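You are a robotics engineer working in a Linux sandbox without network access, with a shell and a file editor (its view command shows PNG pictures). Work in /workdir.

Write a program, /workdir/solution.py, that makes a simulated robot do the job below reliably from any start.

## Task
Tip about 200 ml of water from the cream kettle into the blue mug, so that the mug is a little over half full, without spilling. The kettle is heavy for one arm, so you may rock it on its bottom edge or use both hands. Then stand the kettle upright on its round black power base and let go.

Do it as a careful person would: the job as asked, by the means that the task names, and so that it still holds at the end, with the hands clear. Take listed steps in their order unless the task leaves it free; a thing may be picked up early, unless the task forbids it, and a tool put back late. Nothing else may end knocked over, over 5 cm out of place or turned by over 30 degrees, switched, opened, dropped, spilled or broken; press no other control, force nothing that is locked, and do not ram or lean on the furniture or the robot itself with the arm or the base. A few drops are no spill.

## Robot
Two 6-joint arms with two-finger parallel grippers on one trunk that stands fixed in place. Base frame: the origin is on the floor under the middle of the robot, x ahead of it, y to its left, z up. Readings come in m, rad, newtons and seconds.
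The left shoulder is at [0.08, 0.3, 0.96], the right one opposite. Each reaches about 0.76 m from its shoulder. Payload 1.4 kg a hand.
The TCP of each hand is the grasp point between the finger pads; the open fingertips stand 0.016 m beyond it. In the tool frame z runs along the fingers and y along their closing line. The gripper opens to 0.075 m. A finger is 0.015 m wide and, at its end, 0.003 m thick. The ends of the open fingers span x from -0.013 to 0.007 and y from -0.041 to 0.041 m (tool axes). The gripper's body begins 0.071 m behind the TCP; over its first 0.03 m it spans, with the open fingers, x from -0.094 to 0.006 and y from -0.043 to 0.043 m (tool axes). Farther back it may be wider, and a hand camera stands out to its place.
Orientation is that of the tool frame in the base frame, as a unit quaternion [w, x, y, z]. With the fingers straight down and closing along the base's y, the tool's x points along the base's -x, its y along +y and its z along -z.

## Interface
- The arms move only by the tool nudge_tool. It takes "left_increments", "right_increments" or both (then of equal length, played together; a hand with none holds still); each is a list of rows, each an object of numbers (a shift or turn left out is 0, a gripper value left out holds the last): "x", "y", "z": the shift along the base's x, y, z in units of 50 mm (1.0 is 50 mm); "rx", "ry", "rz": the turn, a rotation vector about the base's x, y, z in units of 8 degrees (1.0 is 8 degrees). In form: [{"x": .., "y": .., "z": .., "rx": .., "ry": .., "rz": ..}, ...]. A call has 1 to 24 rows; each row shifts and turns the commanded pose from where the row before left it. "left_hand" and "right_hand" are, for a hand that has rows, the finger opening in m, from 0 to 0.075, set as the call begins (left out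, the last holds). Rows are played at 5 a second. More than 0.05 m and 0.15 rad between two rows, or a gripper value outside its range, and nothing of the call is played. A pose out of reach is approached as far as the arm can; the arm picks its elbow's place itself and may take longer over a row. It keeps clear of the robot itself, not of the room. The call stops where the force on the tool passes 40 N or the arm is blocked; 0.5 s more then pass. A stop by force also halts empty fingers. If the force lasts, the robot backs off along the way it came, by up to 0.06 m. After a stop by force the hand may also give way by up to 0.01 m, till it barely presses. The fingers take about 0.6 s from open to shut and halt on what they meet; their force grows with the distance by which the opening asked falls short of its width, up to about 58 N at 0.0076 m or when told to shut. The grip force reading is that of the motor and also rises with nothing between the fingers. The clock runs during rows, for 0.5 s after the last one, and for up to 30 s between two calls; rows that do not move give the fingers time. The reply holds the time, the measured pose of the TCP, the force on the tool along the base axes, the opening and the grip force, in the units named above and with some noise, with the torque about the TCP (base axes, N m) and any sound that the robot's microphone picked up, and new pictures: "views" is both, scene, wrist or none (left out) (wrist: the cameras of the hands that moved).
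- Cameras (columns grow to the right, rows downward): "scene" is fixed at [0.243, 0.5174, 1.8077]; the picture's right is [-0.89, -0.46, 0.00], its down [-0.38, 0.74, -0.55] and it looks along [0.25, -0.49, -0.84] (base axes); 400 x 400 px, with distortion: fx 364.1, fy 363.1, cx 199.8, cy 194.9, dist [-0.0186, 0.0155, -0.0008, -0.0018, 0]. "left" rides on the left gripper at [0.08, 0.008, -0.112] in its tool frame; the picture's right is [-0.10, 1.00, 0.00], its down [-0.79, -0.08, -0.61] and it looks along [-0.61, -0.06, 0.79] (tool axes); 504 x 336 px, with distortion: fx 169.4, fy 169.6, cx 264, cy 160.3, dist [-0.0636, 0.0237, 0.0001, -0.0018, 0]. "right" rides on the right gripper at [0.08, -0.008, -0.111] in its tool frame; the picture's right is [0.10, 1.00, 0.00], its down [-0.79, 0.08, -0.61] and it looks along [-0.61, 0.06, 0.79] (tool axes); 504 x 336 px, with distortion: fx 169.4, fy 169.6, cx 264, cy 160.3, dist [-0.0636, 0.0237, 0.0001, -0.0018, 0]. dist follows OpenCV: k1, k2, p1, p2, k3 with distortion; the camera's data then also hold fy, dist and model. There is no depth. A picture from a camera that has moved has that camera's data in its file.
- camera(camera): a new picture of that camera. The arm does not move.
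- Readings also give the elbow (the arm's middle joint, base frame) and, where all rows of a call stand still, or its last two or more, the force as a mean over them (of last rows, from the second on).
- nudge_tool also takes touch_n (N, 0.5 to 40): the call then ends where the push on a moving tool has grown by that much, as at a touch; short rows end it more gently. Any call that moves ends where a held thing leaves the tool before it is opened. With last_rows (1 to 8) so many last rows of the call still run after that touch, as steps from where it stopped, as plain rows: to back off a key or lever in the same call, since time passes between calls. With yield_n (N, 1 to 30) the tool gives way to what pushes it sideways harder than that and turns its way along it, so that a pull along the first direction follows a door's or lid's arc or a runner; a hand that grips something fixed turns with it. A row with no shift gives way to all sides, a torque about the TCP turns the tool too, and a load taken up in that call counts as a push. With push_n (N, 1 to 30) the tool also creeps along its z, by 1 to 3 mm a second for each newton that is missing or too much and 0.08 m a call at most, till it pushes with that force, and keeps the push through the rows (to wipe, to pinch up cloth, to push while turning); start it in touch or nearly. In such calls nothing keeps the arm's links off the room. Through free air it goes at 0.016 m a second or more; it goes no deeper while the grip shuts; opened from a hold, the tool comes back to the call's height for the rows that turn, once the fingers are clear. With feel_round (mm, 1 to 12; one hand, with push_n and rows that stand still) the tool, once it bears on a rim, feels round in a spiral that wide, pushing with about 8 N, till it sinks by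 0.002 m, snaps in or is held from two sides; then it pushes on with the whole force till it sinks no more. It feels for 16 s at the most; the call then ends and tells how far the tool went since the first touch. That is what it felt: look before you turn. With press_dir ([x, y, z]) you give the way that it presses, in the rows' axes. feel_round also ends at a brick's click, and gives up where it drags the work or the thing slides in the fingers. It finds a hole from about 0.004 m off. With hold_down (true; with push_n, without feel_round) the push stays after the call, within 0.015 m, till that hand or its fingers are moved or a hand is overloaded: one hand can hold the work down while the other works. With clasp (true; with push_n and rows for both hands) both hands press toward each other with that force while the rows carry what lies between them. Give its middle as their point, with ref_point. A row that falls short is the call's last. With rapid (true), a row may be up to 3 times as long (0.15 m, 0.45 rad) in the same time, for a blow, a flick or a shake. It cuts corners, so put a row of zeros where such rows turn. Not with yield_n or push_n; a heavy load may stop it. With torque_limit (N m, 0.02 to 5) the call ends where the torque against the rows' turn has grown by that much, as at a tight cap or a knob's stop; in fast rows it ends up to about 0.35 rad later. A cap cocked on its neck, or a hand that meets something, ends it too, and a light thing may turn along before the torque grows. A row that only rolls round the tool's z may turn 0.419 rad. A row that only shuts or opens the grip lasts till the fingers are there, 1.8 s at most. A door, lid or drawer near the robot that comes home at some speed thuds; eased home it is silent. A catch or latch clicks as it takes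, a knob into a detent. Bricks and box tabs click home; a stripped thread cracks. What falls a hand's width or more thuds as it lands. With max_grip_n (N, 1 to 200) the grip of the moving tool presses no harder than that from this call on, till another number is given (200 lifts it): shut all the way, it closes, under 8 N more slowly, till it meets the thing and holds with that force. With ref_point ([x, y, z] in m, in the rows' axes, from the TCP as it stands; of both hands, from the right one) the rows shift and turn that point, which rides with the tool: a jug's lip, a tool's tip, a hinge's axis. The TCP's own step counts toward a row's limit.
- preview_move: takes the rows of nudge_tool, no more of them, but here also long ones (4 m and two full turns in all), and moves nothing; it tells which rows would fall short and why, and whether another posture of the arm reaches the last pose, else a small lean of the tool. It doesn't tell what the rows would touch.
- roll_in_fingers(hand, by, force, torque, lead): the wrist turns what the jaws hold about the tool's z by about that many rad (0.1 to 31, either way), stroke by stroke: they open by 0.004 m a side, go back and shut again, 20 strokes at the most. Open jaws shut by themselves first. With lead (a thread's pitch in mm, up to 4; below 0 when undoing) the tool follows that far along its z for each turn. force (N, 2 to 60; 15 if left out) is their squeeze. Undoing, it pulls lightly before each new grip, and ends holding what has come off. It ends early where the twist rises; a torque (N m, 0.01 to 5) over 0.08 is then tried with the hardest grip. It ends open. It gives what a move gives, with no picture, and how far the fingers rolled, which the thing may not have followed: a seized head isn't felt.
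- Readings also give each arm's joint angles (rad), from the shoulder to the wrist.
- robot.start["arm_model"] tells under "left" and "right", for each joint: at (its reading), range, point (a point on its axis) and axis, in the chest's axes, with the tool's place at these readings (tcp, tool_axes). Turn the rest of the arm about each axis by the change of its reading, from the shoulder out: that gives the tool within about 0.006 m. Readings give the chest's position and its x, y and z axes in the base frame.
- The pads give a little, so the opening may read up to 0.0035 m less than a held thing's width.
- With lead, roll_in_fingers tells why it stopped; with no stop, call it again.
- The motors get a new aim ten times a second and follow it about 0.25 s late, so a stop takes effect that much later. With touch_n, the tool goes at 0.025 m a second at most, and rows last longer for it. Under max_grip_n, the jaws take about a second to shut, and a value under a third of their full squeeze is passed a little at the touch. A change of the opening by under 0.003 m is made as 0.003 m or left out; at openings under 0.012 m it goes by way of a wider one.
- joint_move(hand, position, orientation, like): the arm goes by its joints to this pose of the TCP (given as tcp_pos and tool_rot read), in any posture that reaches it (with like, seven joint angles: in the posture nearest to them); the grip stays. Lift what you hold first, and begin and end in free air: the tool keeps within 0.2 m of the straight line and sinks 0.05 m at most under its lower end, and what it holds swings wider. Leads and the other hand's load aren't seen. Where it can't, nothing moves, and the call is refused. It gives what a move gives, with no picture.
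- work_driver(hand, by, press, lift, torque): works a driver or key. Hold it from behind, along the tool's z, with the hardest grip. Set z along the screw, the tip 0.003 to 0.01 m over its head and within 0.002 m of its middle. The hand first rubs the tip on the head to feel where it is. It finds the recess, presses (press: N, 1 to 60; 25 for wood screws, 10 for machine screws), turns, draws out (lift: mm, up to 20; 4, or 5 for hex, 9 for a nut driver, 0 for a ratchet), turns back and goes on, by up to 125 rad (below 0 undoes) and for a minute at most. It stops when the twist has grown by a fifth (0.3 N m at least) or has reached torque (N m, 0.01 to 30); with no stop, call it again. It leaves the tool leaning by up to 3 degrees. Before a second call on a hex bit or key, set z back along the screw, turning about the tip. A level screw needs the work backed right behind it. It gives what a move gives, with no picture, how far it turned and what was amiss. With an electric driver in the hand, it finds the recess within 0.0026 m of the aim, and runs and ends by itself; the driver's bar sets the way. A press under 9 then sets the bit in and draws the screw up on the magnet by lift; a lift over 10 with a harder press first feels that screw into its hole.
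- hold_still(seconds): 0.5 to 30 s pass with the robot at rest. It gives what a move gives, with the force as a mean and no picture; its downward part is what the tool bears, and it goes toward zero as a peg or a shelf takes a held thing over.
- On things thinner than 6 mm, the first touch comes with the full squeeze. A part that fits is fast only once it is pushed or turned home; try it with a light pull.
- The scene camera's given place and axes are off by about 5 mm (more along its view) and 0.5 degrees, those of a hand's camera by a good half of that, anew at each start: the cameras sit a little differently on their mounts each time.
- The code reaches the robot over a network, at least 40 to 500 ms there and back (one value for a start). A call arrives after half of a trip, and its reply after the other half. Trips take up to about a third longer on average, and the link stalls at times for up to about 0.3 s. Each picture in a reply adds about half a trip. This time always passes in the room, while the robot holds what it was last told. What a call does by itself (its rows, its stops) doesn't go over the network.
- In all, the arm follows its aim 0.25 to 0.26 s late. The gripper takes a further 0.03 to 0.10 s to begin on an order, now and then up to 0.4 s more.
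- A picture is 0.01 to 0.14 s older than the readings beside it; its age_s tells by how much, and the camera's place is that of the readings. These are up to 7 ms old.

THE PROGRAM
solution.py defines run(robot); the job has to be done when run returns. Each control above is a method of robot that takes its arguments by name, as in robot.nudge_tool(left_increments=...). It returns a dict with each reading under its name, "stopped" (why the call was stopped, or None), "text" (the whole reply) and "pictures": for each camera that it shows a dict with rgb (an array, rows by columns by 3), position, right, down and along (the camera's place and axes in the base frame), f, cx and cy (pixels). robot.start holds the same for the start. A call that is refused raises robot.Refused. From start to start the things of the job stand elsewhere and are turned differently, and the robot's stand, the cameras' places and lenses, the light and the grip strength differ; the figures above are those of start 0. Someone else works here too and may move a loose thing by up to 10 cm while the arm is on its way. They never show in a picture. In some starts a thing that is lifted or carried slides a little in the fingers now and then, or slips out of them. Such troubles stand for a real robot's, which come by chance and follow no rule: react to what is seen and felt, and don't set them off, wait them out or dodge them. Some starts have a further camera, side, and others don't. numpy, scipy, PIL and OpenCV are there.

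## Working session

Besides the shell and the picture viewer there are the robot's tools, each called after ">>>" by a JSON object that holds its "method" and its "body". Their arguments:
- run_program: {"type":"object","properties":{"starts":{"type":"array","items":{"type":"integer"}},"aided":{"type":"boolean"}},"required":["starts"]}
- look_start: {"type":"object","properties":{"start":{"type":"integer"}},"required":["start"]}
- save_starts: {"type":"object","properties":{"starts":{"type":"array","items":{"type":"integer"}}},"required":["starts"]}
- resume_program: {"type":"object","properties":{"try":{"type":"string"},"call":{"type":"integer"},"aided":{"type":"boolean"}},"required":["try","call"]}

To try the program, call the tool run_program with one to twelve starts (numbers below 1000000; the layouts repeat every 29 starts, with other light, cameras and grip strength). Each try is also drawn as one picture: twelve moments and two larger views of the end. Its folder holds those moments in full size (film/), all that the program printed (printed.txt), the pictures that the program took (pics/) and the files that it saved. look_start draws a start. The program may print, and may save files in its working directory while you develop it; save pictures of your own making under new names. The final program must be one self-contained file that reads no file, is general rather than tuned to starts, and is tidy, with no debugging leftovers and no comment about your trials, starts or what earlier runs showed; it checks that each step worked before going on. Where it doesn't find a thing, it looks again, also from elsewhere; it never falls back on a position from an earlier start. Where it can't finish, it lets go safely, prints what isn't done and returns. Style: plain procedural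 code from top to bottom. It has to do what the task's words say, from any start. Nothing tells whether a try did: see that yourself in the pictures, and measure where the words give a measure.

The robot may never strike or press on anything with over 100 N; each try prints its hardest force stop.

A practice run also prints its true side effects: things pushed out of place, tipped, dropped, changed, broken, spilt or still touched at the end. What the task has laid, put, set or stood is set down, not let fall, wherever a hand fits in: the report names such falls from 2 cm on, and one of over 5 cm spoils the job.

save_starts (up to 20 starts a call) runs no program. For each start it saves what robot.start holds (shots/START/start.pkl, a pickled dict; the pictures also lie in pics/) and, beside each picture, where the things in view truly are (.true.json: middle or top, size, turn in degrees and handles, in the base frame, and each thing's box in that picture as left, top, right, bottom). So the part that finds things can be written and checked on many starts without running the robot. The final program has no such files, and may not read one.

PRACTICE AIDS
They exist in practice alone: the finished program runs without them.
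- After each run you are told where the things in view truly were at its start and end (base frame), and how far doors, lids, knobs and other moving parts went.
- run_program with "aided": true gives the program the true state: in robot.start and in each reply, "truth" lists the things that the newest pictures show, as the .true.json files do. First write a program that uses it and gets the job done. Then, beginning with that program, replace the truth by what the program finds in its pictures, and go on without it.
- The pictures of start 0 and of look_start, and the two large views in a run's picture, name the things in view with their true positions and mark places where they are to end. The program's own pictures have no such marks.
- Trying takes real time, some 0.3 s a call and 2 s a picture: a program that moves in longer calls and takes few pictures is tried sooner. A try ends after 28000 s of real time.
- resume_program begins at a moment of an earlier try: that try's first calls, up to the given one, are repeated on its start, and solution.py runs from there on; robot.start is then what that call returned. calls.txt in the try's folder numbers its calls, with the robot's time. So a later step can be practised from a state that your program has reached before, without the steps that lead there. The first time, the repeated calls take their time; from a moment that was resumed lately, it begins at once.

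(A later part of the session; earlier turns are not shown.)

```bash
cd /workdir && python dev/final.py && cp solution.py dev/final_c16a.txt && cat src/10_arm.py src/30_plan.py
```

```text
unused top-level: []
mug_outline unused {'z'} unknown set()
see_fingers unused {'eye'} unknown set()
1474 lines; longest 140 ; over 140: 0
"""Tips 200 ml of water from the kettle into the mug, then stands the kettle on its power base.

The kettle is turned on its base till its handle suits one hand. That hand rocks it onto its bottom edge, draws it
near and lifts it. The other hand's camera watches the lip and the water's level during the pour. Things are found
by fitting their outlines in the pictures, which also teaches where the cameras and hands truly are.
"""
import cv2
import numpy as np
from scipy.ndimage import median_filter
from scipy.optimize import differential_evolution
from scipy.spatial.transform import Rotation

DEG = np.pi / 180
UP = np.array([0.0, 0.0, 1.0])

# The arms: joints are base turn, shoulder, elbow, wrist pitch, wrist yaw and roll.
SHOULDER = {"left": np.array([0.06, 0.3, 0.96]), "right": np.array([0.06, -0.3, 0.96])}
UPPER_ARM, FOREARM, WRIST_LINK, ELBOW_BEND = 0.264, 0.25234, 0.074, 0.24008
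WRIST_TO_TCP = np.array([0.044, 0.0, 0.1663])
LEVEL_HAND = np.array([[0, 0, 1.0], [0, 1, 0], [-1, 0, 0]])
JOINT_LOW = np.array([-140, -85, 19, -86, -86, -116]) * DEG
JOINT_HIGH = np.array([140, 116, 170, 86, 86, 116]) * DEG
STIFFNESS = np.array([80, 80, 80, 10.5, 10.5, 10.5])
FRICTION = np.array([0.2, 0.7, 0.6, 0.45, 0.35, 0.35]) * DEG
DROOP = np.array([0.0, 0.3, -0.2, -0.5, 0.0, 0.0]) * DEG

# Each camera's error has twelve numbers: in the joints of its arm, then a turn and a shift on its mount.
CAMERAS = {"left": np.arange(12), "right": 12 + np.arange(12), "scene": 24 + np.arange(12), "side": 36 + np.arange(12)}
HAND_DOUBT = np.r_[np.array([1.2, 1.8, 1.8, 3, 2.7, 3, 0.3, 0.3, 0.3]) * DEG, 0.0017, 0.0017, 0.0035]
FIXED_DOUBT = np.r_[np.zeros(6), np.full(3, 0.5 * DEG), 0.005, 0.005, 0.01]
JOINT_PLAY = 0.25 * DEG
NO_TRIM = np.zeros(3), np.eye(3)

# The newest reply, the cameras' errors and the doubt in them, what each arm was told, and what is known of the things.
state = {}


def unit(angle):
    return np.array([np.cos(angle), np.sin(angle), 0.0])


def bearing(vector):
    return np.arctan2(vector[1], vector[0])


def wrap(angle):
    return (angle + np.pi) % (2 * np.pi) - np.pi


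def flat(vector):
    return np.hypot(vector[0], vector[1])


def turn(vector):
    return Rotation.from_rotvec(vector).as_matrix()


def turn_of(matrix):
    return Rotation.from_matrix(matrix).as_rotvec()


def about(axis, angle):
    c, s = np.cos(angle), np.sin(angle)
    if axis == "x":
        return np.array([[1, 0, 0], [0, c, -s], [0, s, c]])
    if axis == "y":
        return np.array([[c, 0, s], [0, 1, 0], [-s, 0, c]])
    return np.array([[c, -s, 0], [s, c, 0], [0, 0, 1]])


def hand(heading, pitch, roll=0.0):
    """Tool axes for fingers that point along heading and down by pitch; unrolled, the camera is underneath."""
    return about("z", heading) @ about("y", pitch) @ about("x", roll) @ LEVEL_HAND


def joints_for(side, place, axes):
    """Joint angles for a tool pose, and the reach in m that is to spare there."""
    wrist = place - axes @ WRIST_TO_TCP - SHOULDER[side]
    swing = bearing(wrist)
    local = about("z", -swing) @ axes @ LEVEL_HAND.T
    yaw = np.arcsin(np.clip(local[1, 0], -1, 1))
    pitch = np.arctan2(-local[2, 0], local[0, 0])
    rest = (about("y", pitch) @ about("z", yaw)).T @ local
    out = flat(wrist) - 0.02 - WRIST_LINK * np.cos(pitch)
    up = wrist[2] + WRIST_LINK * np.sin(pitch)
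    span = np.hypot(out, up)
    reached = min(span, UPPER_ARM + FOREARM - 0.0012)
    bend = np.arccos(max((reached**2 - UPPER_ARM**2 - FOREARM**2) / (2 * UPPER_ARM * FOREARM), -1))
    shoulder = np.arctan2(out, up) - np.arctan2(FOREARM * np.sin(bend), UPPER_ARM + FOREARM * np.cos(bend))
    elbow = bend + ELBOW_BEND
    angles = [swing, shoulder, elbow, pitch + np.pi / 2 - shoulder - elbow, yaw, np.arctan2(rest[2, 1], rest[1, 1])]
    return np.array(angles), UPPER_ARM + FOREARM - span


def arm_points(side, joints):
    """Shoulder, elbow, forearm's end, wrist and TCP for these joint angles, and the tool axes."""
    swing, shoulder, elbow, wrist_pitch, yaw, roll = joints
    fore, pitch = shoulder + elbow - ELBOW_BEND, shoulder + elbow + wrist_pitch - np.pi / 2
    links = [[0.02, 0, 0], [UPPER_ARM * np.sin(shoulder), 0, UPPER_ARM * np.cos(shoulder)],
             [FOREARM * np.sin(fore), 0, FOREARM * np.cos(fore)],
             [WRIST_LINK * np.cos(pitch), 0, -WRIST_LINK * np.sin(pitch)]]
    points = np.cumsum(links, axis=0) @ about("z", swing).T + SHOULDER[side]
    axes = about("z", swing) @ about("y", pitch) @ about("z", yaw) @ about("x", roll) @ LEVEL_HAND
    return np.vstack([points, points[-1] + axes @ WRIST_TO_TCP]), axes


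def pose_for(side, joints):
    points, axes = arm_points(side, joints)
    return points[-1], axes


def joint_error(side):
    return state["errors"][CAMERAS[side][:6]]


def joints_to(side, place, axes):
    """As joints_for, but as the joints will read: allows for the error last seen in their readings."""
    joints, spare = joints_for(side, place, axes)
    return joints - joint_error(side), spare


def spare_reach(side, place, axes):
    """Reach to spare at a pose; below zero it is too far, or beyond a joint's range."""
    joints, spare = joints_to(side, place, axes)
    beyond = np.delete(np.maximum(JOINT_LOW - joints, joints - JOINT_HIGH), 2).max()
    return min(spare, -0.3 * beyond)


def give(side, joints, load):
    """How far each joint has to be told beyond its angle for the TCP to exert a load (force, then torque)."""
    place, axes = pose_for(side, joints)
    nearby = [pose_for(side, joints + 1e-5 * step) for step in np.eye(6)]
    levers = np.array([np.r_[p - place, turn_of(a @ axes.T)] for p, a in nearby]) / 1e-5
    return levers @ load / STIFFNESS


def measured(side):
    w, x, y, z = state["reply"][side + "_tool_rot"]
    return np.array(state["reply"][side + "_tcp_pos"]), Rotation.from_quat([x, y, z, w]).as_matrix()


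def grip_width(side):
    return state["reply"][side + "_grip_width"]


def read_joints(side):
    return joints_for(side, *measured(side))[0]


def actual(side):
    return pose_for(side, read_joints(side) + joint_error(side))


def sent(side):
    return pose_for(side, state[side]["joints"] + joint_error(side))


def restart_from_here(side):
    """Takes the arm to be meant, and told, to be where it reads."""
    state[side].update(joints=read_joints(side), told=measured(side), trim=NO_TRIM)


def eased(count):
    return (1 - np.cos(np.pi * np.arange(1, count + 1) / count)) / 2


def aim_for(side, place, axes, load=None):
    """What to tell a hand next for it to come to a pose, allowing for the joints' droop and friction and for a load.

    It always stays a little short of a straight arm, from which the elbow may bend the wrong way."""
    arm, joints = state[side], joints_to(side, place, axes)[0]
    arm["way"] = np.clip(arm["way"] + (joints - arm["joints"]) / (0.4 * DEG), -1, 1)
    arm["joints"] = joints
    extra = np.zeros(6) if load is None else give(side, joints, load)
    place, axes = pose_for(side, np.clip(joints + DROOP + extra + (FRICTION + 0.1 * np.abs(extra)) * arm["way"], JOINT_LOW, JOINT_HIGH))
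    return pose_for(side, joints_for(side, place + arm["trim"][0], arm["trim"][1] @ axes)[0])


def went_through(side, reply):
    state["reply"] = reply
    if reply["stopped"]:
        print(f"The {side} arm {reply['stopped'][:80]}")
        restart_from_here(side)
    return not reply["stopped"]


def follow(robot, side, poses, opening=None, loads=None, **options):
    """Takes a hand through poses, a row or more for each. False if it was stopped."""
    rows = []
    for index, pose in enumerate(poses):
        (start, start_axes), (goal, goal_axes) = state[side]["told"], aim_for(side, *pose, loads and loads[index])
        shift, spin = goal - start, turn_of(goal_axes @ start_axes.T)
        count = int(max(np.linalg.norm(shift) / 0.048, np.linalg.norm(spin) / 0.145)) + 1
        rows += [dict(zip(("x", "y", "z", "rx", "ry", "rz"), (np.r_[shift / 0.05, spin / (8 * DEG)] / count).tolist()))] * count
        state[side]["told"] = goal, goal_axes
    if opening is not None:
        options[side + "_hand"] = opening
    return all(went_through(side, robot.nudge_tool(**{side + "_increments": rows[first:first + 24]}, **options))
               for first in range(0, len(rows), 24))


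def step(robot, side, pose, load=None):
    """A short move by the joints. Under load, rows would count as blocked where the arm rests far below its command."""
    state[side]["trim"] = NO_TRIM
    place, axes = aim_for(side, *pose, load)
    try:
        reply = robot.joint_move(hand=side, position=place.tolist(), like=list(state["reply"][side + "_joint angles"]),
                                 orientation=Rotation.from_matrix(axes).as_quat()[[3, 0, 1, 2]].tolist())
    except robot.Refused as refusal:
        DEBUG_TEXT("refused", refusal)
        return follow(robot, side, [pose], loads=[load])
    state[side]["told"] = place, axes
    return went_through(side, reply)


def move(robot, side, place, axes=None, pace=4 * DEG, **options):
    """A move in which the joints turn together, starting and ending gently, by pace a row on average."""
    start = state[side]["joints"] + joint_error(side)
    goal = joints_for(side, place, sent(side)[1] if axes is None else axes)[0]
    path = [pose_for(side, start + (goal - start) * share) for share in eased(int(np.abs(goal - start).max() / pace) + 2)]
    return follow(robot, side, path + path[-1:], **options)


def set_fingers(robot, side, opening, force=200, rows=5):
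    return follow(robot, side, [sent(side)] * rows, opening, max_grip_n=force)


def settle(robot, side, within=0.003):
    """In free air, trims the command till the hand reads where it was sent."""
    for _ in range(3):
        (place, axes), (goal, goal_axes), (shift, spin) = actual(side), sent(side), state[side]["trim"]
        if np.linalg.norm(place - goal) < within:
            break
        state[side]["trim"] = shift + 0.7 * (goal - place), turn(0.5 * turn_of(goal_axes @ axes.T)) @ spin
        if not follow(robot, side, [sent(side)] * 3):
            return False
    return True


# Places on the kettle, in its own axes, and its weight with the water in N.
TOE, LIP = np.array([0.08, 0, 0]), np.array([0.0767, 0, 0.196])
BAR, KNOB = np.array([-0.1238, 0, 0.124]), np.array([0.013, 0, 0.215])
HAND_ON_BAR = about("y", 3.1 * DEG) @ hand(-85 * DEG, -2 * DEG)
GRIP = BAR + 0.006 * HAND_ON_BAR[:, 2]
MIDDLE_OF_MASS, WEIGHT = np.array([-0.004, 0, 0.085]), 14.0
RESTING, POISED = 0.15, 0.35

# Carried nearly upright, the kettle leans toward the wrist. Should it slip, it then doesn't swing out round the fingertips.
LEAN = -9 * DEG

# Balls (x, y, z, radius) that cover a hand in its tool axes and the kettle in its own.
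HAND_BALLS = np.array([[-0.003, 0, 0, 0.02], [-0.025, 0, -0.035, 0.04], [-0.044, 0, -0.09, 0.062],
                       [-0.044, 0, -0.15, 0.05], [0.07, 0, -0.115, 0.035], [0.025, 0, -0.13, 0.03]])
KETTLE_BALLS = np.array([[0, 0, 0.04, 0.09], [0, 0, 0.11, 0.08], [0, 0, 0.175, 0.07], [0.06, 0, 0.185, 0.025],
                         [-0.11, 0, 0.06, 0.035], [-0.11, 0, 0.15, 0.04]])
CAMERA_PLACE = {"left": np.array([0.08, 0.008, -0.112]), "right": np.array([0.08, -0.008, -0.111])}
CAMERA_AXES = np.array([[0, 1, 0], [-0.79, 0, -0.61], [-0.61, 0, 0.79]])
OTHER = {"left": "right", "right": "left"}


def hand_on(origin, axes):
    """The hand's pose that goes with a pose of the held kettle."""
    place, tool = state["grasp"]
    return origin + axes @ place, axes @ tool


def kettle_in(point, axes):
    """The pose of the held kettle that goes with a pose of the hand."""
    place, tool = state["grasp"]
    return point - axes @ tool.T @ place, axes @ tool.T


def held_kettle(side, hand_pose=actual):
    return kettle_in(*hand_pose(side))


def carrying_load(axes):
    lever = axes @ (MIDDLE_OF_MASS - state["grasp"][0])
    return state["weight"] * np.r_[UP, np.cross(lever, UP)]


def sag(side, kettle, load):
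    """The way from the hand to its command when it holds the kettle in this pose."""
    joints = joints_to(side, *hand_on(*kettle))[0]
    return pose_for(side, joints + give(side, joints, load) + DROOP)[0] - pose_for(side, joints)[0]


def placed(balls, origin, axes):
    return np.c_[origin + balls[:, :3] @ axes.T, balls[:, 3]]


def arm_balls(side, place, axes):
    points = arm_points(side, joints_for(side, place, axes)[0])[0]
    links = np.vstack([np.linspace(a, b, 5) for a, b in zip(points[:3], points[1:4])])
    return np.vstack([placed(HAND_BALLS, place, axes), np.c_[links, np.full(len(links), 0.045)]])


def gap(first, second):
    return (np.linalg.norm(first[:, None, :3] - second[None, :, :3], axis=2) - first[:, None, 3] - second[None, :, 3]).min()


def lip_pose(values):
    """The kettle's origin and axes for its lip's place and its spout bearing, tilt and lean."""
    axes = kettle_axes(*values[3:])
    return values[:3] - axes @ LIP, axes


def lip_values(origin, axes):
    return np.r_[origin + axes @ LIP, Rotation.from_matrix(axes).as_euler("ZXY")[[0, 2, 1]]]


def tipped_kettle(values):
    return [(kettle_outline, *lip_pose(values))]


def pouring_values(mug, spout, tilt, higher=0.0):
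    """The lip is over the mug's near half, as low as it can be with the foot clear of what lies on the bench."""
    drop = (kettle_axes(spout, tilt) @ (LIP - TOE))[2]
    lip = np.r_[mug[:2], max(BENCH + 0.125, BENCH + 0.085 + drop) + higher] - 0.014 * unit(spout)
    return np.r_[lip, spout, tilt, 0.0]


def pouring_cost(side, mug, spout):
    """Low where the arm sags little, has room to move and is far from its wrist's limits."""
    worst = 0
    for tilt in np.array([45, 65, 85]) * DEG:
        kettle = lip_pose(pouring_values(mug, spout, tilt))
        joints, spare = joints_to(side, *hand_on(*kettle))
        room = np.minimum(joints - JOINT_LOW, JOINT_HIGH - joints).min()
        balls = placed(KETTLE_BALLS, *kettle)
        worst = max(worst, np.linalg.norm(sag(side, kettle, carrying_load(kettle[1]))) + 0.15 * max(abs(joints[4]) - 66 * DEG, 0)
                    + 0.5 * max(12 * DEG - room, 0) + 2 * max(0.03 - spare, 0) + max(0.13 - (balls[:, 0] - balls[:, 3]).min(), 0))
    return worst


def pouring_way(side, mug):
    """The best bearing for the spout."""
    spouts = bearing(np.r_[mug[:2], 0] - SHOULDER[side]) + np.arange(-20, 121, 4) * DEG
    return min(spouts, key=lambda spout: pouring_cost(side, mug, spout))


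def view_margin(points, eye, axes):
    """How far points lie inside the part of a hand's picture that its shut fingers leave free, as a tangent."""
    right, down, along = CAMERA_AXES @ axes.T @ (points - eye).T
    across, down = np.abs(right) / np.maximum(along, 0.01), down / np.maximum(along, 0.01)
    return np.min([1.35 - across, 0.9 - np.abs(down), 0.8 * (across - 0.75 * down - 0.21)])


def watching_pose(side, mug, spout):
    """A pose from which this hand's camera looks into the mug and at the lip, clear of the kettle and the other arm."""
    sweep = [lip_pose(pouring_values(mug, spout, tilt * DEG, higher)) for tilt, higher in ((45, 0.06), (65, 0), (85, 0), (50, 0))]
    busy = np.vstack([np.vstack([placed(KETTLE_BALLS, *pose), arm_balls(OTHER[side], *hand_on(*pose))]) for pose in sweep])
    rim = np.r_[mug[:2], BENCH + MUG_HEIGHT]
    busy = np.vstack([busy, np.r_[rim, 0.04], np.r_[state["kettle"][:2], BENCH, 0.25]])
    wanted = rim + np.vstack([ring(0.04, -0.08, 8), ring(0.04, 0, 8), ring(0.02, 0.05, 4)])
    lid = sweep[1][0] + ring(0.06, 0.2, 8) @ sweep[1][1].T

    def pose(choice):
        around, elevation, distance, heading, pitch, roll = choice
        eye = rim + distance * (np.cos(elevation) * unit(around) + np.sin(elevation) * UP)
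        axes = hand(bearing(rim - SHOULDER[side]) + heading, pitch, roll)
        return eye - axes @ CAMERA_PLACE[side], axes

    def cost(choice):
        (around, elevation, distance), (place, axes) = choice[:3], pose(choice)
        eye, balls = place + axes @ CAMERA_PLACE[side], arm_balls(side, place, axes)
        lowest = (balls[:6, 2] - balls[:6, 3]).min()
        return (20 * max(0.03 - spare_reach(side, place, axes), 0) + 50 * max(0.035 - gap(balls, busy), 0)
                + 20 * max(BENCH + 0.13 - lowest, 0) + 3 * abs(distance - 0.18) + 2 * abs(elevation - 50 * DEG)
                + 0.8 * max(abs(wrap(around - spout)) - 98 * DEG, 0) + 3 * max(0.15 - view_margin(wanted, eye, axes), 0)
                + max(0.05 - view_margin(lid, eye, axes), 0))

    around = bearing(SHOULDER[side] - rim)
    bounds = [(around - 2.2, around + 2.2), (0.6, 1.2), (0.15, 0.3), (-1.4, 1.4), (-0.4, 1.5), (-2.0, 2.0)]
    results = [differential_evolution(cost, bounds, popsize=8, maxiter=80, seed=seed, polish=False) for seed in range(3)]
    return pose(min(results, key=lambda result: result.fun).x)
```

```bash
cd /workdir && cat src/40_take.py src/60_pour.py
```

```text
def park(robot, side, swing=35 * DEG):
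    """Folds an arm up and out of the way."""
    swing *= np.sign(SHOULDER[side][1])
    place = sent(side)[0]
    if place[2] < BENCH + 0.11:
        lean_back = np.array([0, -0.11 / flat(place - SHOULDER[side]), 0, 0, 0, 0])
        move(robot, side, *pose_for(side, state[side]["joints"] + joint_error(side) + lean_back))
    return move(robot, side, SHOULDER[side] + 0.27 * unit(swing) + 0.16 * UP, hand(swing, 50 * DEG))


def find(robot, model, likeness, extra=(), near=None):
    """Searches the fixed cameras' pictures for a thing. Gives its values and the picture that showed it."""
    for camera in state["fixed"]:
        picture = look(robot, camera)
        values = search(picture, model, likeness, extra, near)
        if values is not None:
            return values, picture
    return None, None


def find_anywhere(robot, model, likeness, extra=(), free=tuple(SHOULDER)):
    """As find; if need be, it moves the free arms out of the way and looks with their cameras too."""
    values = find(robot, model, likeness, extra)[0]
    for swing in (70 * DEG, -15 * DEG, 15 * DEG):
        for side in free:
            if values is None and park(robot, side, swing):
                values = find(robot, model, likeness, extra)[0]
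            if values is None:
                values = search(look(robot, side), model, likeness, extra)
    return values


def kettle_pose():
    x, y, spout = state["kettle"][:3]
    return np.array([x, y, FOOT]), kettle_axes(spout)


def sight_kettle(robot, side):
    """Finds the standing kettle anew, and where this hand truly is beside it."""
    values, picture = find(robot, standing_kettle, kettle_likeness, (0.003, 0.003), state["kettle"])
    pictures = ([] if values is None else [picture]) + [look(robot, side)]
    values = fit(pictures, standing_kettle, state["kettle"] if values is None else values, [0.02, 0.02, 0.15, 0.003, 0.003],
                 16 if joint_error(side).any() else 44, 8)
    if values is not None:
        state["kettle"], state["base"] = values, values[:2] + values[3:]
    return values is not None


def kettle_stays(robot):
    """Just before a grasp: False if a fixed camera shows that the kettle has been moved."""
    values, picture = find(robot, standing_kettle, kettle_likeness, (0.003, 0.003), state["kettle"])
    return values is None or flat(values - state["kettle"]) < (0.012 if picture["camera"] == "scene" else 0.03)


def face_kettle(robot, side):
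    """Looks at the kettle from well back, and from elsewhere if that fails."""
    for aside in (0, 20, -20):
        centre = kettle_pose()[0]
        heading = bearing(centre - SHOULDER[side]) + aside * DEG
        move(robot, side, centre - 0.3 * unit(heading) + 0.24 * UP, hand(heading, 45 * DEG), opening=0.06)
        settle(robot, side, 0.008)
        if sight_kettle(robot, side):
            return True
        park(robot, side)
        values = find_anywhere(robot, standing_kettle, kettle_likeness, (0.003, 0.003))
        if values is None:
            break
        state["kettle"] = values
    return False


def handy_spout(side):
    """The spout's bearing at which this hand reaches the standing kettle's handle best."""
    return bearing(np.r_[state["base"], 0] - SHOULDER[side]) + 58 * DEG


def carrying_side():
    """The left hand if it reaches the handle well, as the kettle then stays on the open side of the arm."""
    return "left" if spare_reach("left", *hand_on(np.r_[state["base"], FOOT], kettle_axes(handy_spout("left")))) > 0.025 else "right"


def wanted_turn():
    return wrap(handy_spout(state["carrier"]) - state["kettle"][2])


def knob_stroke(side):
    """The grasp on the knob and the turn that the arm's reach allows in one go. At full stretch the fingertips have to do."""
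    (centre, axes), angle, choices = kettle_pose(), wanted_turn(), []
    knob = centre + axes @ KNOB
    for half in np.sign(angle) * np.linspace(min(abs(angle) / 2, 30 * DEG), min(abs(angle) / 2, 8 * DEG), 8):
        for short, rise in ((0, 0), (0.003, 0), (0.006, 0), (0.009, 1), (0.012, 2), (0.012, 5)):
            tool, spin = hand(bearing(knob - SHOULDER[side]) - half, -(7 + rise) * DEG), about("z", 2 * half)
            place = knob - short * tool[:, 2] + 0.0009 * rise * UP
            spare = min(spare_reach(side, place, tool), spare_reach(side, centre + spin @ (place - centre), spin @ tool))
            merit = 0.02 * abs(half) - 0.6 * short - 0.00017 * rise**2 + min(spare, 0.01) + min(spare, 0.002)
            choices.append((merit, place, tool, 2 * half, spare))
    return max(choices, key=lambda choice: choice[0])[1:]


def let_go(robot, side, opening):
    """Opens the fingers once the arm has stopped pushing."""
    for _ in range(4):
        state[side]["joints"] = read_joints(side)
        follow(robot, side, [sent(side)] * 3)
        set_fingers(robot, side, opening)
        if grip_width(side) > opening - 0.008:
            break


def swivel(robot, side, place, axes, angle, nearer=0.0):
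    """From this grasp, turns the kettle on its base, and draws it nearer by so much."""
    centre, shares = kettle_pose()[0], np.r_[eased(int(abs(angle) / (3 * DEG)) + 2), 1, 1]
    spins, drawn = [about("z", angle * share) for share in shares], nearer * unit(bearing(axes[:, 2]))
    follow(robot, side, [(centre + spin @ (place - centre) - share * drawn, spin @ axes) for spin, share in zip(spins, shares)],
           loads=[np.r_[0, 0, 0, 0, 0, 0.3 * np.sign(angle)]] * len(spins))
    DEBUG_SAY(robot, side, "turned")


def turn_by_knob(robot, side):
    """Takes the lid's knob and turns the kettle by one stroke, drawing it a little nearer if it is hard to reach."""
    place, axes = knob_stroke(side)[:2]
    heading, before = bearing(axes[:, 2]), kettle_pose()[0]
    move(robot, side, place - 0.15 * unit(heading) + 0.035 * UP, hand(heading, 27 * DEG))
    if not sight_kettle(robot, side) or flat(kettle_pose()[0] - before) > 0.025:
        return
    place, axes, angle, spare = knob_stroke(side)
    if (move(robot, side, place - 0.07 * unit(heading) + 0.025 * UP, axes, 3 * DEG) and kettle_stays(robot)
            and move(robot, side, place - 0.015 * unit(heading) + 0.012 * UP, axes, 2 * DEG) and move(robot, side, place, axes, 1.5 * DEG)):
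        settle(robot, side, 0.004)
        set_fingers(robot, side, 0.0, 50, 7)
        DEBUG_SAY(robot, side, f"knob spare {spare_reach(side, place, axes) * 1000:.0f} turn {angle / DEG:.0f}")
        if 0.008 < grip_width(side) < 0.028:
            swivel(robot, side, place, axes, angle, np.clip(0.006 - spare, 0, 0.006))
        let_go(robot, side, 0.06)
    place, axes = sent(side)
    move(robot, side, place + 0.02 * UP - 0.025 * axes[:, 2], pace=2 * DEG)
    move(robot, side, place + 0.03 * UP - 0.11 * axes[:, 2], pace=3 * DEG)


def turn_kettle(robot):
    """With the nearer hand, turns the kettle till its handle suits the hand that is to carry it.

    It goes by the knob, unless that is barely in reach and the handle has come round far enough."""
    side = min(SHOULDER, key=lambda side: flat(kettle_pose()[0] - SHOULDER[side]))
    for strokes_left in range(8, -1, -1):
        seen = face_kettle(robot, side)
        if not seen or abs(wanted_turn()) < 9 * DEG or not strokes_left:
            break
        spare = knob_stroke(side)[3]
        if side != state["carrier"] or spare > 0.007 or spare_reach(side, *handle_grasp()) < min(spare, 0) - 0.006:
            turn_by_knob(robot, side)
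        elif take_handle(robot, side, [0.02]):
            swivel(robot, side, *actual(side), wanted_turn())
            leave_handle(robot, side)
    park(robot, side)
    return seen and abs(wanted_turn()) < 25 * DEG


def handle_grasp():
    origin, axes = kettle_pose()
    return origin + axes @ GRIP, axes @ HAND_ON_BAR


def holds_handle(side):
    return 0.016 < grip_width(side) < 0.033


def note_grasp(side, origin, axes):
    place, tool = actual(side)
    state["grasp"] = axes.T @ (place - origin), axes.T @ tool


def held_in_picture(picture, origin, axes):
    """The kettle's origin and axes if it was held in this pose and may since have slid or turned far. None if it doesn't show."""
    def kettle_in_hand(values):
        turned = axes @ about("x", values[3]) @ about("y", values[4]) @ about("z", values[5])
        return [(kettle_outline, origin + axes @ (BAR + values[:3]) - turned @ BAR, turned)]

    def merit(values, span=0, step=1.0):
        return best_shift(picture, kettle_in_hand, np.r_[state["errors"], values], span, step)[1]

    angles = np.arange(-42, 61, 6) * DEG
    spread = [0.002 if picture["camera"] in SHOULDER else 0.008, 0.008, 0.012, 0.25, 0.06, 0.25]
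    turns = sorted((np.r_[0, 0, 0, x, 0, -z] for x in angles for z in angles), key=lambda values: -merit(values, 12, 3.0))
    near = fit([picture], kettle_in_hand, np.zeros(6), spread, 8, 24, False, 0.5)
    fits = [near] + [fit([picture], kettle_in_hand, guess, spread, 8, 4, False, 0.5) for guess in turns[:8]]
    best = max((values for values in fits if values is not None), key=lambda values: merit(values) + 1.5 * (values is near), default=None)
    return None if best is None else kettle_in_hand(best)[0][1:]


def see_grasp(robot, side):
    """Measures how the kettle sits in the fingers, by the hand's own camera or else a fixed one. False if none shows it."""
    for camera in [side] + state["fixed"]:
        pose = held_in_picture(look(robot, camera, [side] if camera == side else SHOULDER), *held_kettle(side))
        if pose is not None:
            note_grasp(side, *pose)
            break
    DEBUG_TEXT("  grasp", camera, pose is not None, np.round((state["grasp"][0] - GRIP) * 1000), np.round(grasp_turn() / DEG, 1), grip_width(side))
    return pose is not None


def grasp_turn():
    return turn_of(state["grasp"][1] @ HAND_ON_BAR.T)


def well_held(side):
    """Whether the handle has neither slid nor turned in the fingers."""
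    slide = (state["grasp"][0] - GRIP)[1:].max()
    return holds_handle(side) and grip_width(side) < 0.0243 and slide < 0.011 and flat(grasp_turn()) < 8 * DEG


def shut_on_handle(robot, side):
    """Shuts the fingers and learns from the hand's own picture where it truly is. Gives how far that is from the best grip."""
    set_fingers(robot, side, 0.0, rows=6)
    DEBUG_SAY(robot, side, "handle")
    values = fit([look(robot, side, [side])], kettle_alone, state["kettle"], [0.006, 0.006, 0.06, 0, 0], 8, 12, least=0.5)
    if values is not None:
        state["kettle"] = values
    note_grasp(side, *kettle_pose())
    DEBUG_TEXT("  shut", np.round((state["grasp"][0] - GRIP) * 1000), np.round(turn_of(state["grasp"][1] @ HAND_ON_BAR.T) / DEG, 1), grip_width(side))
    return np.abs(state["grasp"][0] - GRIP).max()


def take_handle(robot, side, misses):
    """Takes the handle from the side, one finger between it and the kettle. Each of misses allows one try to be so far off."""
    before, axes = handle_grasp()
    heading = bearing(axes[:, 2])
    move(robot, side, before - 0.145 * unit(heading) + 0.08 * UP, hand(heading + 10 * DEG, 30 * DEG), opening=0.05)
    if not sight_kettle(robot, side) or flat(handle_grasp()[0] - before) > 0.025:
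        return False
    place, axes = handle_grasp()
    if (move(robot, side, place - 0.075 * axes[:, 2] + 0.05 * UP, axes)
            and move(robot, side, place - 0.055 * axes[:, 2] + 0.005 * UP, pace=2 * DEG) and settle(robot, side) and kettle_stays(robot)):
        for allowed in misses:
            if not (move(robot, side, *handle_grasp(), 2 * DEG) and settle(robot, side)):
                break
            if shut_on_handle(robot, side) < allowed and holds_handle(side):
                return True
            let_go(robot, side, 0.05)
    leave_handle(robot, side)
    return False


def leave_handle(robot, side):
    if grip_width(side) < 0.04:
        let_go(robot, side, 0.05)
    place, axes = sent(side)
    back = -unit(bearing(axes[:, 2]))
    move(robot, side, place + 0.06 * back + 0.012 * UP, pace=2 * DEG)
    move(robot, side, place + 0.095 * back + 0.11 * UP)


# The height of 200 ml of water above the bench, what a degree more of tilt adds to it, and the water's weight per m of it.
FULL_LEVEL, LEVEL_PER_DEGREE, WEIGHT_PER_LEVEL = 0.06, 0.0068, 34.0
HEIGHTS = np.arange(0.01, 0.09, 0.0005)


def plan_pour(side, mug):
    state["mug"], state["spout"], state["dry_wall"] = mug, pouring_way(side, mug), None
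    state["watch"] = watching_pose(OTHER[side], mug, state["spout"])


def sight_mug(robot, side, spread):
    """Takes the free hand to where it can watch the pour and finds the mug anew, give or take spread. False if it isn't there."""
    move(robot, side, *state["watch"], opening=0.0)
    settle(robot, side, 0.005)
    pictures, known = [look(robot, camera) for camera in state["fixed"] + [side]], (state["errors"], state["doubt"])
    from_above = search(pictures[0], standing_mug, mug_likeness, near=state["mug"])
    guess = state["mug"] if from_above is None else np.r_[from_above[:2], state["mug"][2]]
    values = fit(pictures, standing_mug, guess, [spread, spread, 0.1], 16 if joint_error(side).any() else 44, 8)
    if values is None or flat(values - state["mug"]) > 0.025:
        state["errors"], state["doubt"] = known
        return False
    state["mug"] = values
    return True


def prepare_pour(robot, side):
    """With both hands free: finds the mug, plans the pour, and lets the watching hand learn its place beside the mug."""
    watcher, found = OTHER[side], False
    for _ in range(3):
        mug = find_anywhere(robot, standing_mug, mug_likeness)
        if mug is not None:
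            plan_pour(side, mug)
            found = sight_mug(robot, watcher, 0.008) and sight_mug(robot, watcher, 0.008)
        park(robot, watcher)
        if found:
            break
    return found


def inner_wall(picture):
    """The mug's far inner wall unrolled, as the log of its colours, a row for each height; NaN where it is hidden."""
    camera, foot = true_camera(picture, state["errors"]), np.r_[state["mug"][:2], BENCH]
    eye = camera["position"] - foot
    points = ring(0.035, 0, 90)[25:66] @ about("z", bearing(-eye)).T + HEIGHTS[:, None, None] * UP
    at_rim = points + (eye - points) * (MUG_HEIGHT - points[..., 2:]) / (eye[2] - points[..., 2:])
    colours = sample(cv2.GaussianBlur(picture["rgb"].astype(np.float32), (0, 0), 0.6), project(camera, foot + points))
    return np.where(np.linalg.norm(at_rim[..., :2], axis=2, keepdims=True) < 0.033, np.log(colours + 10), np.nan)


def line_scores(strength, slants):
    """For each row, the best median of strength (NaN where hidden) along the straight lines across that slant by so many rows."""
    shifts = np.round(slants[:, None] * np.linspace(-1, 1, strength.shape[1])).astype(int)
    rows = np.clip(np.arange(len(strength))[:, None, None] + shifts, 0, len(strength) - 1)
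    lines = np.ma.masked_invalid(strength)[rows, np.arange(strength.shape[1])]
    return (np.ma.median(lines, 2) * (lines.count(2) > 12)).filled(0).max(1)


def stream_shows(change):
    """Whether a thin, light streak has appeared in front of the wall."""
    light = (change.mean(2) + change[..., 2] - change[..., 0])[(HEIGHTS > 0.04) & (HEIGHTS < 0.08)].T
    ridge = np.minimum(light[3:-3] - light[:-6], light[3:-3] - light[6:])
    state["streak"] = line_scores(np.pad(np.nan_to_num(ridge), ((1, 1), (0, 0))), np.arange(-10, 11)).max()
    return state["streak"] > 0.06 + state["grain"]


def water_line(change, low, high, margin=0.0):
    """The height between low and high under which the wall has turned bluer, and lighter or darker, in a step that stands
    out from the picture's grain. None if there is none."""
    steps = change[:-10] - change[10:]
    steps -= median_filter(np.nan_to_num(steps), (51, 1, 1))
    strength = cv2.blur(np.nan_to_num(2.5 * (steps[..., 2] - steps[..., 0]) + np.abs(steps.mean(2))), (3, 3)) + 0 * steps[..., 0]
    heights = HEIGHTS[5:-5]
    scores = line_scores(strength, np.arange(-8, 9, 2)) * (low < heights) * (heights < high)
    state["score"] = scores.max()
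    return heights[np.argmax(scores)] if scores.max() > 0.04 + 4.5 * state["grain"] + margin else None


def wall_change(picture):
    """Finds the mug in the watching hand's picture. Gives how its inner wall differs from before the pour; None if it isn't there."""
    mug = fit([picture], standing_mug, state["mug"], [0.003, 0.003, 0.05], 4, 1, learn=False)
    if mug is None:
        return None
    state["mug"] = mug
    wall = inner_wall(picture)
    if state["dry_wall"] is None:
        state["dry_wall"] = wall
    return wall - state["dry_wall"]


def note_level(change, rise):
    """Notes the water's level during the pour. Once water runs, where the level doesn't show it has risen as expected."""
    flowing, wet = stream_shows(change), state["level"] > 0
    if wet:
        expected = state["level"] + rise
        line = water_line(change, state["level"] - 0.008, max(expected, 0.025) + 0.018)
    else:
        expected, shade = 0.012 * flowing, change.mean(2)[HEIGHTS < 0.06]
        grain = np.nanmedian(np.abs(shade[:, 2:-2] - (shade[:, :-4] + shade[:, 4:]) / 2))
        if 0 < grain < state["grain"]:
            state["grain"] = grain
        line = water_line(change, 0, 0.045, 0.0 if flowing else 0.05) if state["steepest"] > 59 * DEG else None
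    state["level"], state["level_seen"] = expected if line is None else line, line is not None
    state["flowed"] |= flowing or (wet and line is not None)
    if not state["level"]:
        state["dry_wall"] = np.where(np.isnan(change), state["dry_wall"], state["dry_wall"] + change / 2)


def check_level(robot, side):
    """Reads the level of the calm water. The mug counts as empty if neither that nor a stream has shown."""
    pictures = [look(robot, OTHER[side]) for _ in range(3)]
    changes = [change for change in map(wall_change, pictures) if change is not None]
    if changes:
        line = water_line(np.mean(changes, 0), 0, 0.08)
        state["level"], state["level_seen"] = state["level"] * state["flowed"] if line is None else line, line is not None
    DEBUG_POUR(robot, side, pictures[0], 0, np.zeros(6))


def next_tilt(tilt, lacking, to_come):
    """The step in tilt: long while nothing can run out, shorter as the mug fills, and none while enough may be on its way."""
    if tilt < max(58 * DEG, state["steepest"] - 8 * DEG):
        return 5 * DEG
    if not state["level"]:
        return 2 * DEG
    return 0.0 if lacking < 2.5 * to_come else np.clip(0.8 * lacking / LEVEL_PER_DEGREE, 0.5, 1.3) * DEG


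def pour(robot, side):
    """Tips the kettle step by step while the cameras show its lip over the mug, till the water is high enough.

    Half of what a step lets out is still to come when its picture is taken."""
    watcher, tilt, higher, misses, to_come = OTHER[side], 50 * DEG, 0.025, 0, 0.0
    offset, bias = np.zeros(6), np.zeros(6)
    for _ in range(45):
        wanted = pouring_values(state["mug"], state["spout"], tilt, higher)
        if tilt > (89 if state["level"] else 81) * DEG or not swing_kettle(robot, side, wanted + offset):
            break
        rise = LEVEL_PER_DEGREE * max(tilt - state["steepest"], 0) / DEG if state["level"] else 0.0
        picture, state["steepest"] = look(robot, watcher), max(state["steepest"], tilt)
        change = wall_change(picture)
        if change is None:
            break
        note_level(change, to_come + rise / 2)
        DEBUG_POUR(robot, side, picture, tilt, bias)
        to_come = rise / 2
        lacking = FULL_LEVEL - state["level"] - to_come
        if lacking < 0.003:
            break
        held = lip_values(*held_kettle(side))
        pictures = [picture] + [look(robot, camera) for camera in state["fixed"][::-1]]
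        seen = fit(pictures, tipped_kettle, held + bias, np.repeat([0.01, 3 * DEG], 3), 12, 3, learn=False)
        if seen is None:
            seen = fit(pictures[:1], tipped_kettle, held + bias, np.repeat([0.02, 7 * DEG], 3), 24, 12, learn=False)
        misses = misses + 1 if seen is None else 0
        if misses > 1:
            break
        if seen is not None:
            bias = seen - held
            miss, dry = wanted - seen, tilt < 62 * DEG
            if dry or np.linalg.norm(miss[:3]) > 0.006:
                offset += 0.6 * miss * [1, 1, 1, 0, dry, dry]
            higher, tilt = 0.0, tilt + next_tilt(tilt, lacking, to_come) * (flat(miss) < 0.01 or tilt < 55 * DEG)
    state["level"] += to_come
    swing_kettle(robot, side, pouring_values(state["mug"], state["spout"], min(tilt, 60 * DEG)) + offset)
    swing_kettle(robot, side, waiting_values())
    check_level(robot, side)
    state["weight"] = WEIGHT - WEIGHT_PER_LEVEL * state["level"]


def mug_filled():
    return state["level"] > FULL_LEVEL - 0.0065


def waiting_values():
    return pouring_values(state["mug"], state["spout"], 45 * DEG, 0.06)


def follow_mug(robot, side):
    """With the kettle in hand: looks for the mug from where the watching hand is, then with that hand and the kettle out of the way."""
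    mug = search(look(robot, OTHER[side]), standing_mug, mug_likeness, near=state["mug"])
    park(robot, OTHER[side])
    for aside in (waiting_values(), lip_values(*way_down(side)[0])):
        if mug is None and swing_kettle(robot, side, aside):
            mug = find(robot, standing_mug, mug_likeness)[0]
    if mug is not None and flat(mug - state["mug"]) > 0.015:
        plan_pour(side, mug)
    return mug is not None


def fill_mug(robot, side):
    """Carries the kettle to the mug and pours, following the mug if it has been moved. Stops if the kettle has swung far round."""
    for _ in range(4):
        if not swing_kettle(robot, side, waiting_values()):
            break
        if see_grasp(robot, side) and not well_held(side):
            if np.linalg.norm(grasp_turn()) > 45 * DEG:
                break
            plan_pour(side, state["mug"])
            swing_kettle(robot, side, waiting_values())
        if sight_mug(robot, OTHER[side], 0.03):
            pour(robot, side)
        if mug_filled() or not follow_mug(robot, side):
            break
    park(robot, OTHER[side])
```

View /workdir/runs/085_start232/film.png

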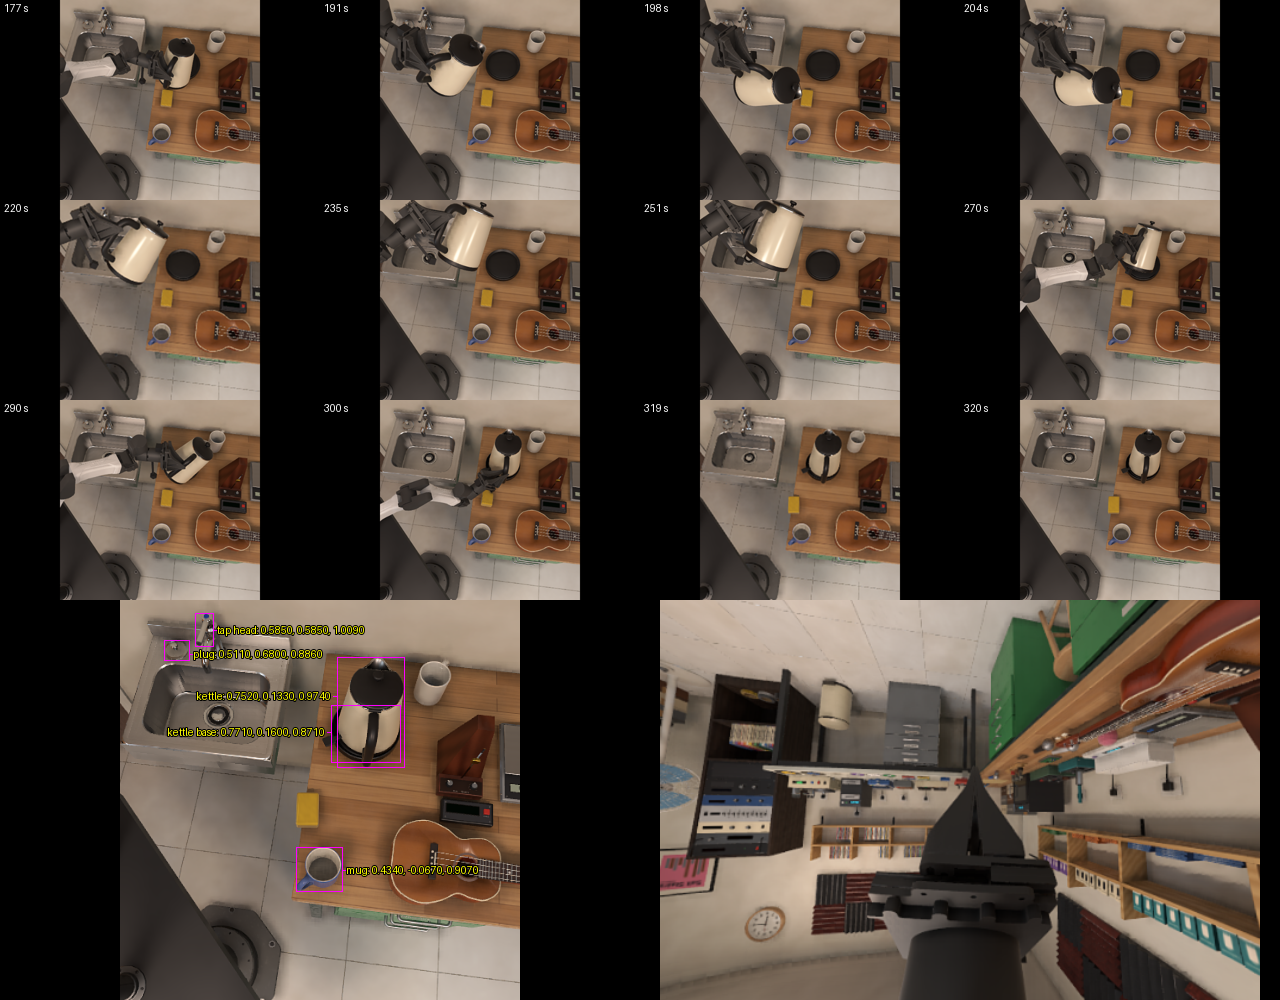

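```bash
cd /workdir && cp -r src src_c17 && python - <<'E'
exec(open('dev/ed.py').read())
print(open('dev/ed.py').read())
E
cat dev/mk.sh; cat dev/e73* | head -60; tail -30 runs/085_start232/printed.txt
```

```text
def sub(path, old, new, count=1):
    path='/workdir/src/'+path+'.py'; s=open(path).read(); assert old in s, (path, old[:70]); open(path,'w').write(s.replace(old,new,count))
def between(path, start, end, new):
    path='/workdir/src/'+path+'.py'; s=open(path).read(); a=s.index(start); b=s.index(end,a) if end else len(s); open(path,'w').write(s[:a]+new+s[b:])

#!/bin/sh
# mk.sh NAME [RUN CALL [KEY]]
cd /workdir; cat $(ls src/[1-8]*.py) src/dbg.py dev/$1.py > solution.py
[ -n "$2" ] && python -c "
import pickle;print('\\nRESUMED =',repr(($3,pickle.load(open('runs/$2/states.pkl','rb'))[${4:-$3}])))" >> solution.py
python -c "import ast;ast.parse(open('solution.py').read())"

say = DEBUG_TEXT = print
def DEBUG_FIT(*a): pass
def run(robot):
    robot = begin(robot); side = 'left'; state['reply'] = robot.start
    for s in SHOULDER: restart_from_here(s)
    take_up_load(robot, side)
    v = lip_values(*held_kettle(side, sent)); o, K = held_kettle(side, sent); g = state['grasp'][0]
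    K2 = kettle_axes(v[3], 24 * DEG, 4 * DEG); pose = o + K @ g - K2 @ g, K2
    step(robot, side, hand_on(*pose), carrying_load(K2))
    for force in (40, 28, 20, 12):
        carry(robot, side, [pose] * 4, [1] * 4, max_grip_n=force); carry(robot, side, [pose] * 2, [1] * 2, max_grip_n=200)
        TELL(robot, side, f'loosened {force}'); tp = true_pose()
        if np.linalg.norm(turn_of(tp[1] @ held_kettle(side)[1].T)) > 55 * DEG: break
    land_kettle(robot, side)
    if holds_handle(side): seat_kettle(robot, side)
    leave_handle(robot, side); park(robot, side); print(kettle_seated(robot))
loosened 40 #81 t191 e[6 1 3] r[1 -4 0] w22.4 lag73 F[-2 0 -15] K[0.492 0.137] y174 t30 B[0.770 0.160] y-46
    true [-10.6 28.9 7.9] true-held [-14 -83 -45][-24.6 8.7 4.0] toe [-34 -39 -31] toe on base [-250 -57 225]
loosened 28 #84 t194 e[6 1 3] r[1 -4 0] w22.4 lag73 F[-2 -0 -17] K[0.492 0.137] y174 t30 B[0.770 0.160] y-46
    true [-10.6 28.9 7.9] true-held [-14 -83 -45][-24.6 8.7 3.8] toe [-34 -40 -32] toe on base [-250 -57 224]
loosened 20 #87 t198 e[8 1 11] r[2 -11 -0] w22.8 lag66 F[-4 1 -18] K[0.437 0.093] y126 t51 B[0.770 0.160] y-46
    true [-56.8 50.9 2.1] true-held [-117 -192 -150][-70.6 38.1 -1.6] toe [-153 -67 -84] toe on base [-164 -312 200]
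  grasp scene True [ 6.  6. 18.] [-37.2 -28.3  62. ] 0.0228
  grasp scene True [-0.  3. 22.] [-46.4 -30.8  58.2] 0.0231
  grasp scene True [-1.  3. 21.] [-46.  -30.6  57.1] 0.0231
  grasp scene True [-1.  4. 18.] [-45.7 -31.6  57. ] 0.0231
landed #116 t258 e[-2 -1 -9] r[1 2 0] w23.1 lag70 F[-4 2 -4] K[0.790 0.189] y-162 t51 B[0.771 0.160] y-46
    true [25.4 50.9 -6.5] true-held [-11 -1 3][0.7 -0.5 0.9] toe [-10 -0 2] toe on base [-8 5 -5]
lowered #118 t273 e[2 -1 -5] r[1 0 0] w23.1 lag62 F[2 -0 -4] K[0.748 0.171] y-159 t33 B[0.771 0.160] y-46
    true [25.5 33.0 -6.5] true-held [195 -128 -41][-72.9 12.3 19.7] toe [19 -136 -40] toe on base [-7 6 -3]
  grasp left True [-0.  8. 18.] [-32.5 -11.1  24.9] 0.0228
squared #122 t281 e[11 17 16] r[2 -5 3] w22.8 lag52 F[-7 2 -6] K[0.756 0.119] y-165 t36 B[0.771 0.160] y-46
    true [4.2 31.0 18.8] true-held [-8 -4 3][0.1 -1.3 0.2] toe [-5 -3 1] toe on base [-3 -0 3]
down (array([ 0.002, -0.005]), np.float64(0.003108165999891291)) #126 t300 e[2 -2 -2] r[-0 2 -0] w22.8 lag21 F[-5 4 5] K[0.774 0.156] y-134 t0 B[0.771 0.160] y-46
    true [45.9 0.1 -0.1] true-held [-8 -4 7][-0.8 -1.4 -1.0] toe [-3 -3 7] toe on base [79 -5 -0]
True
```

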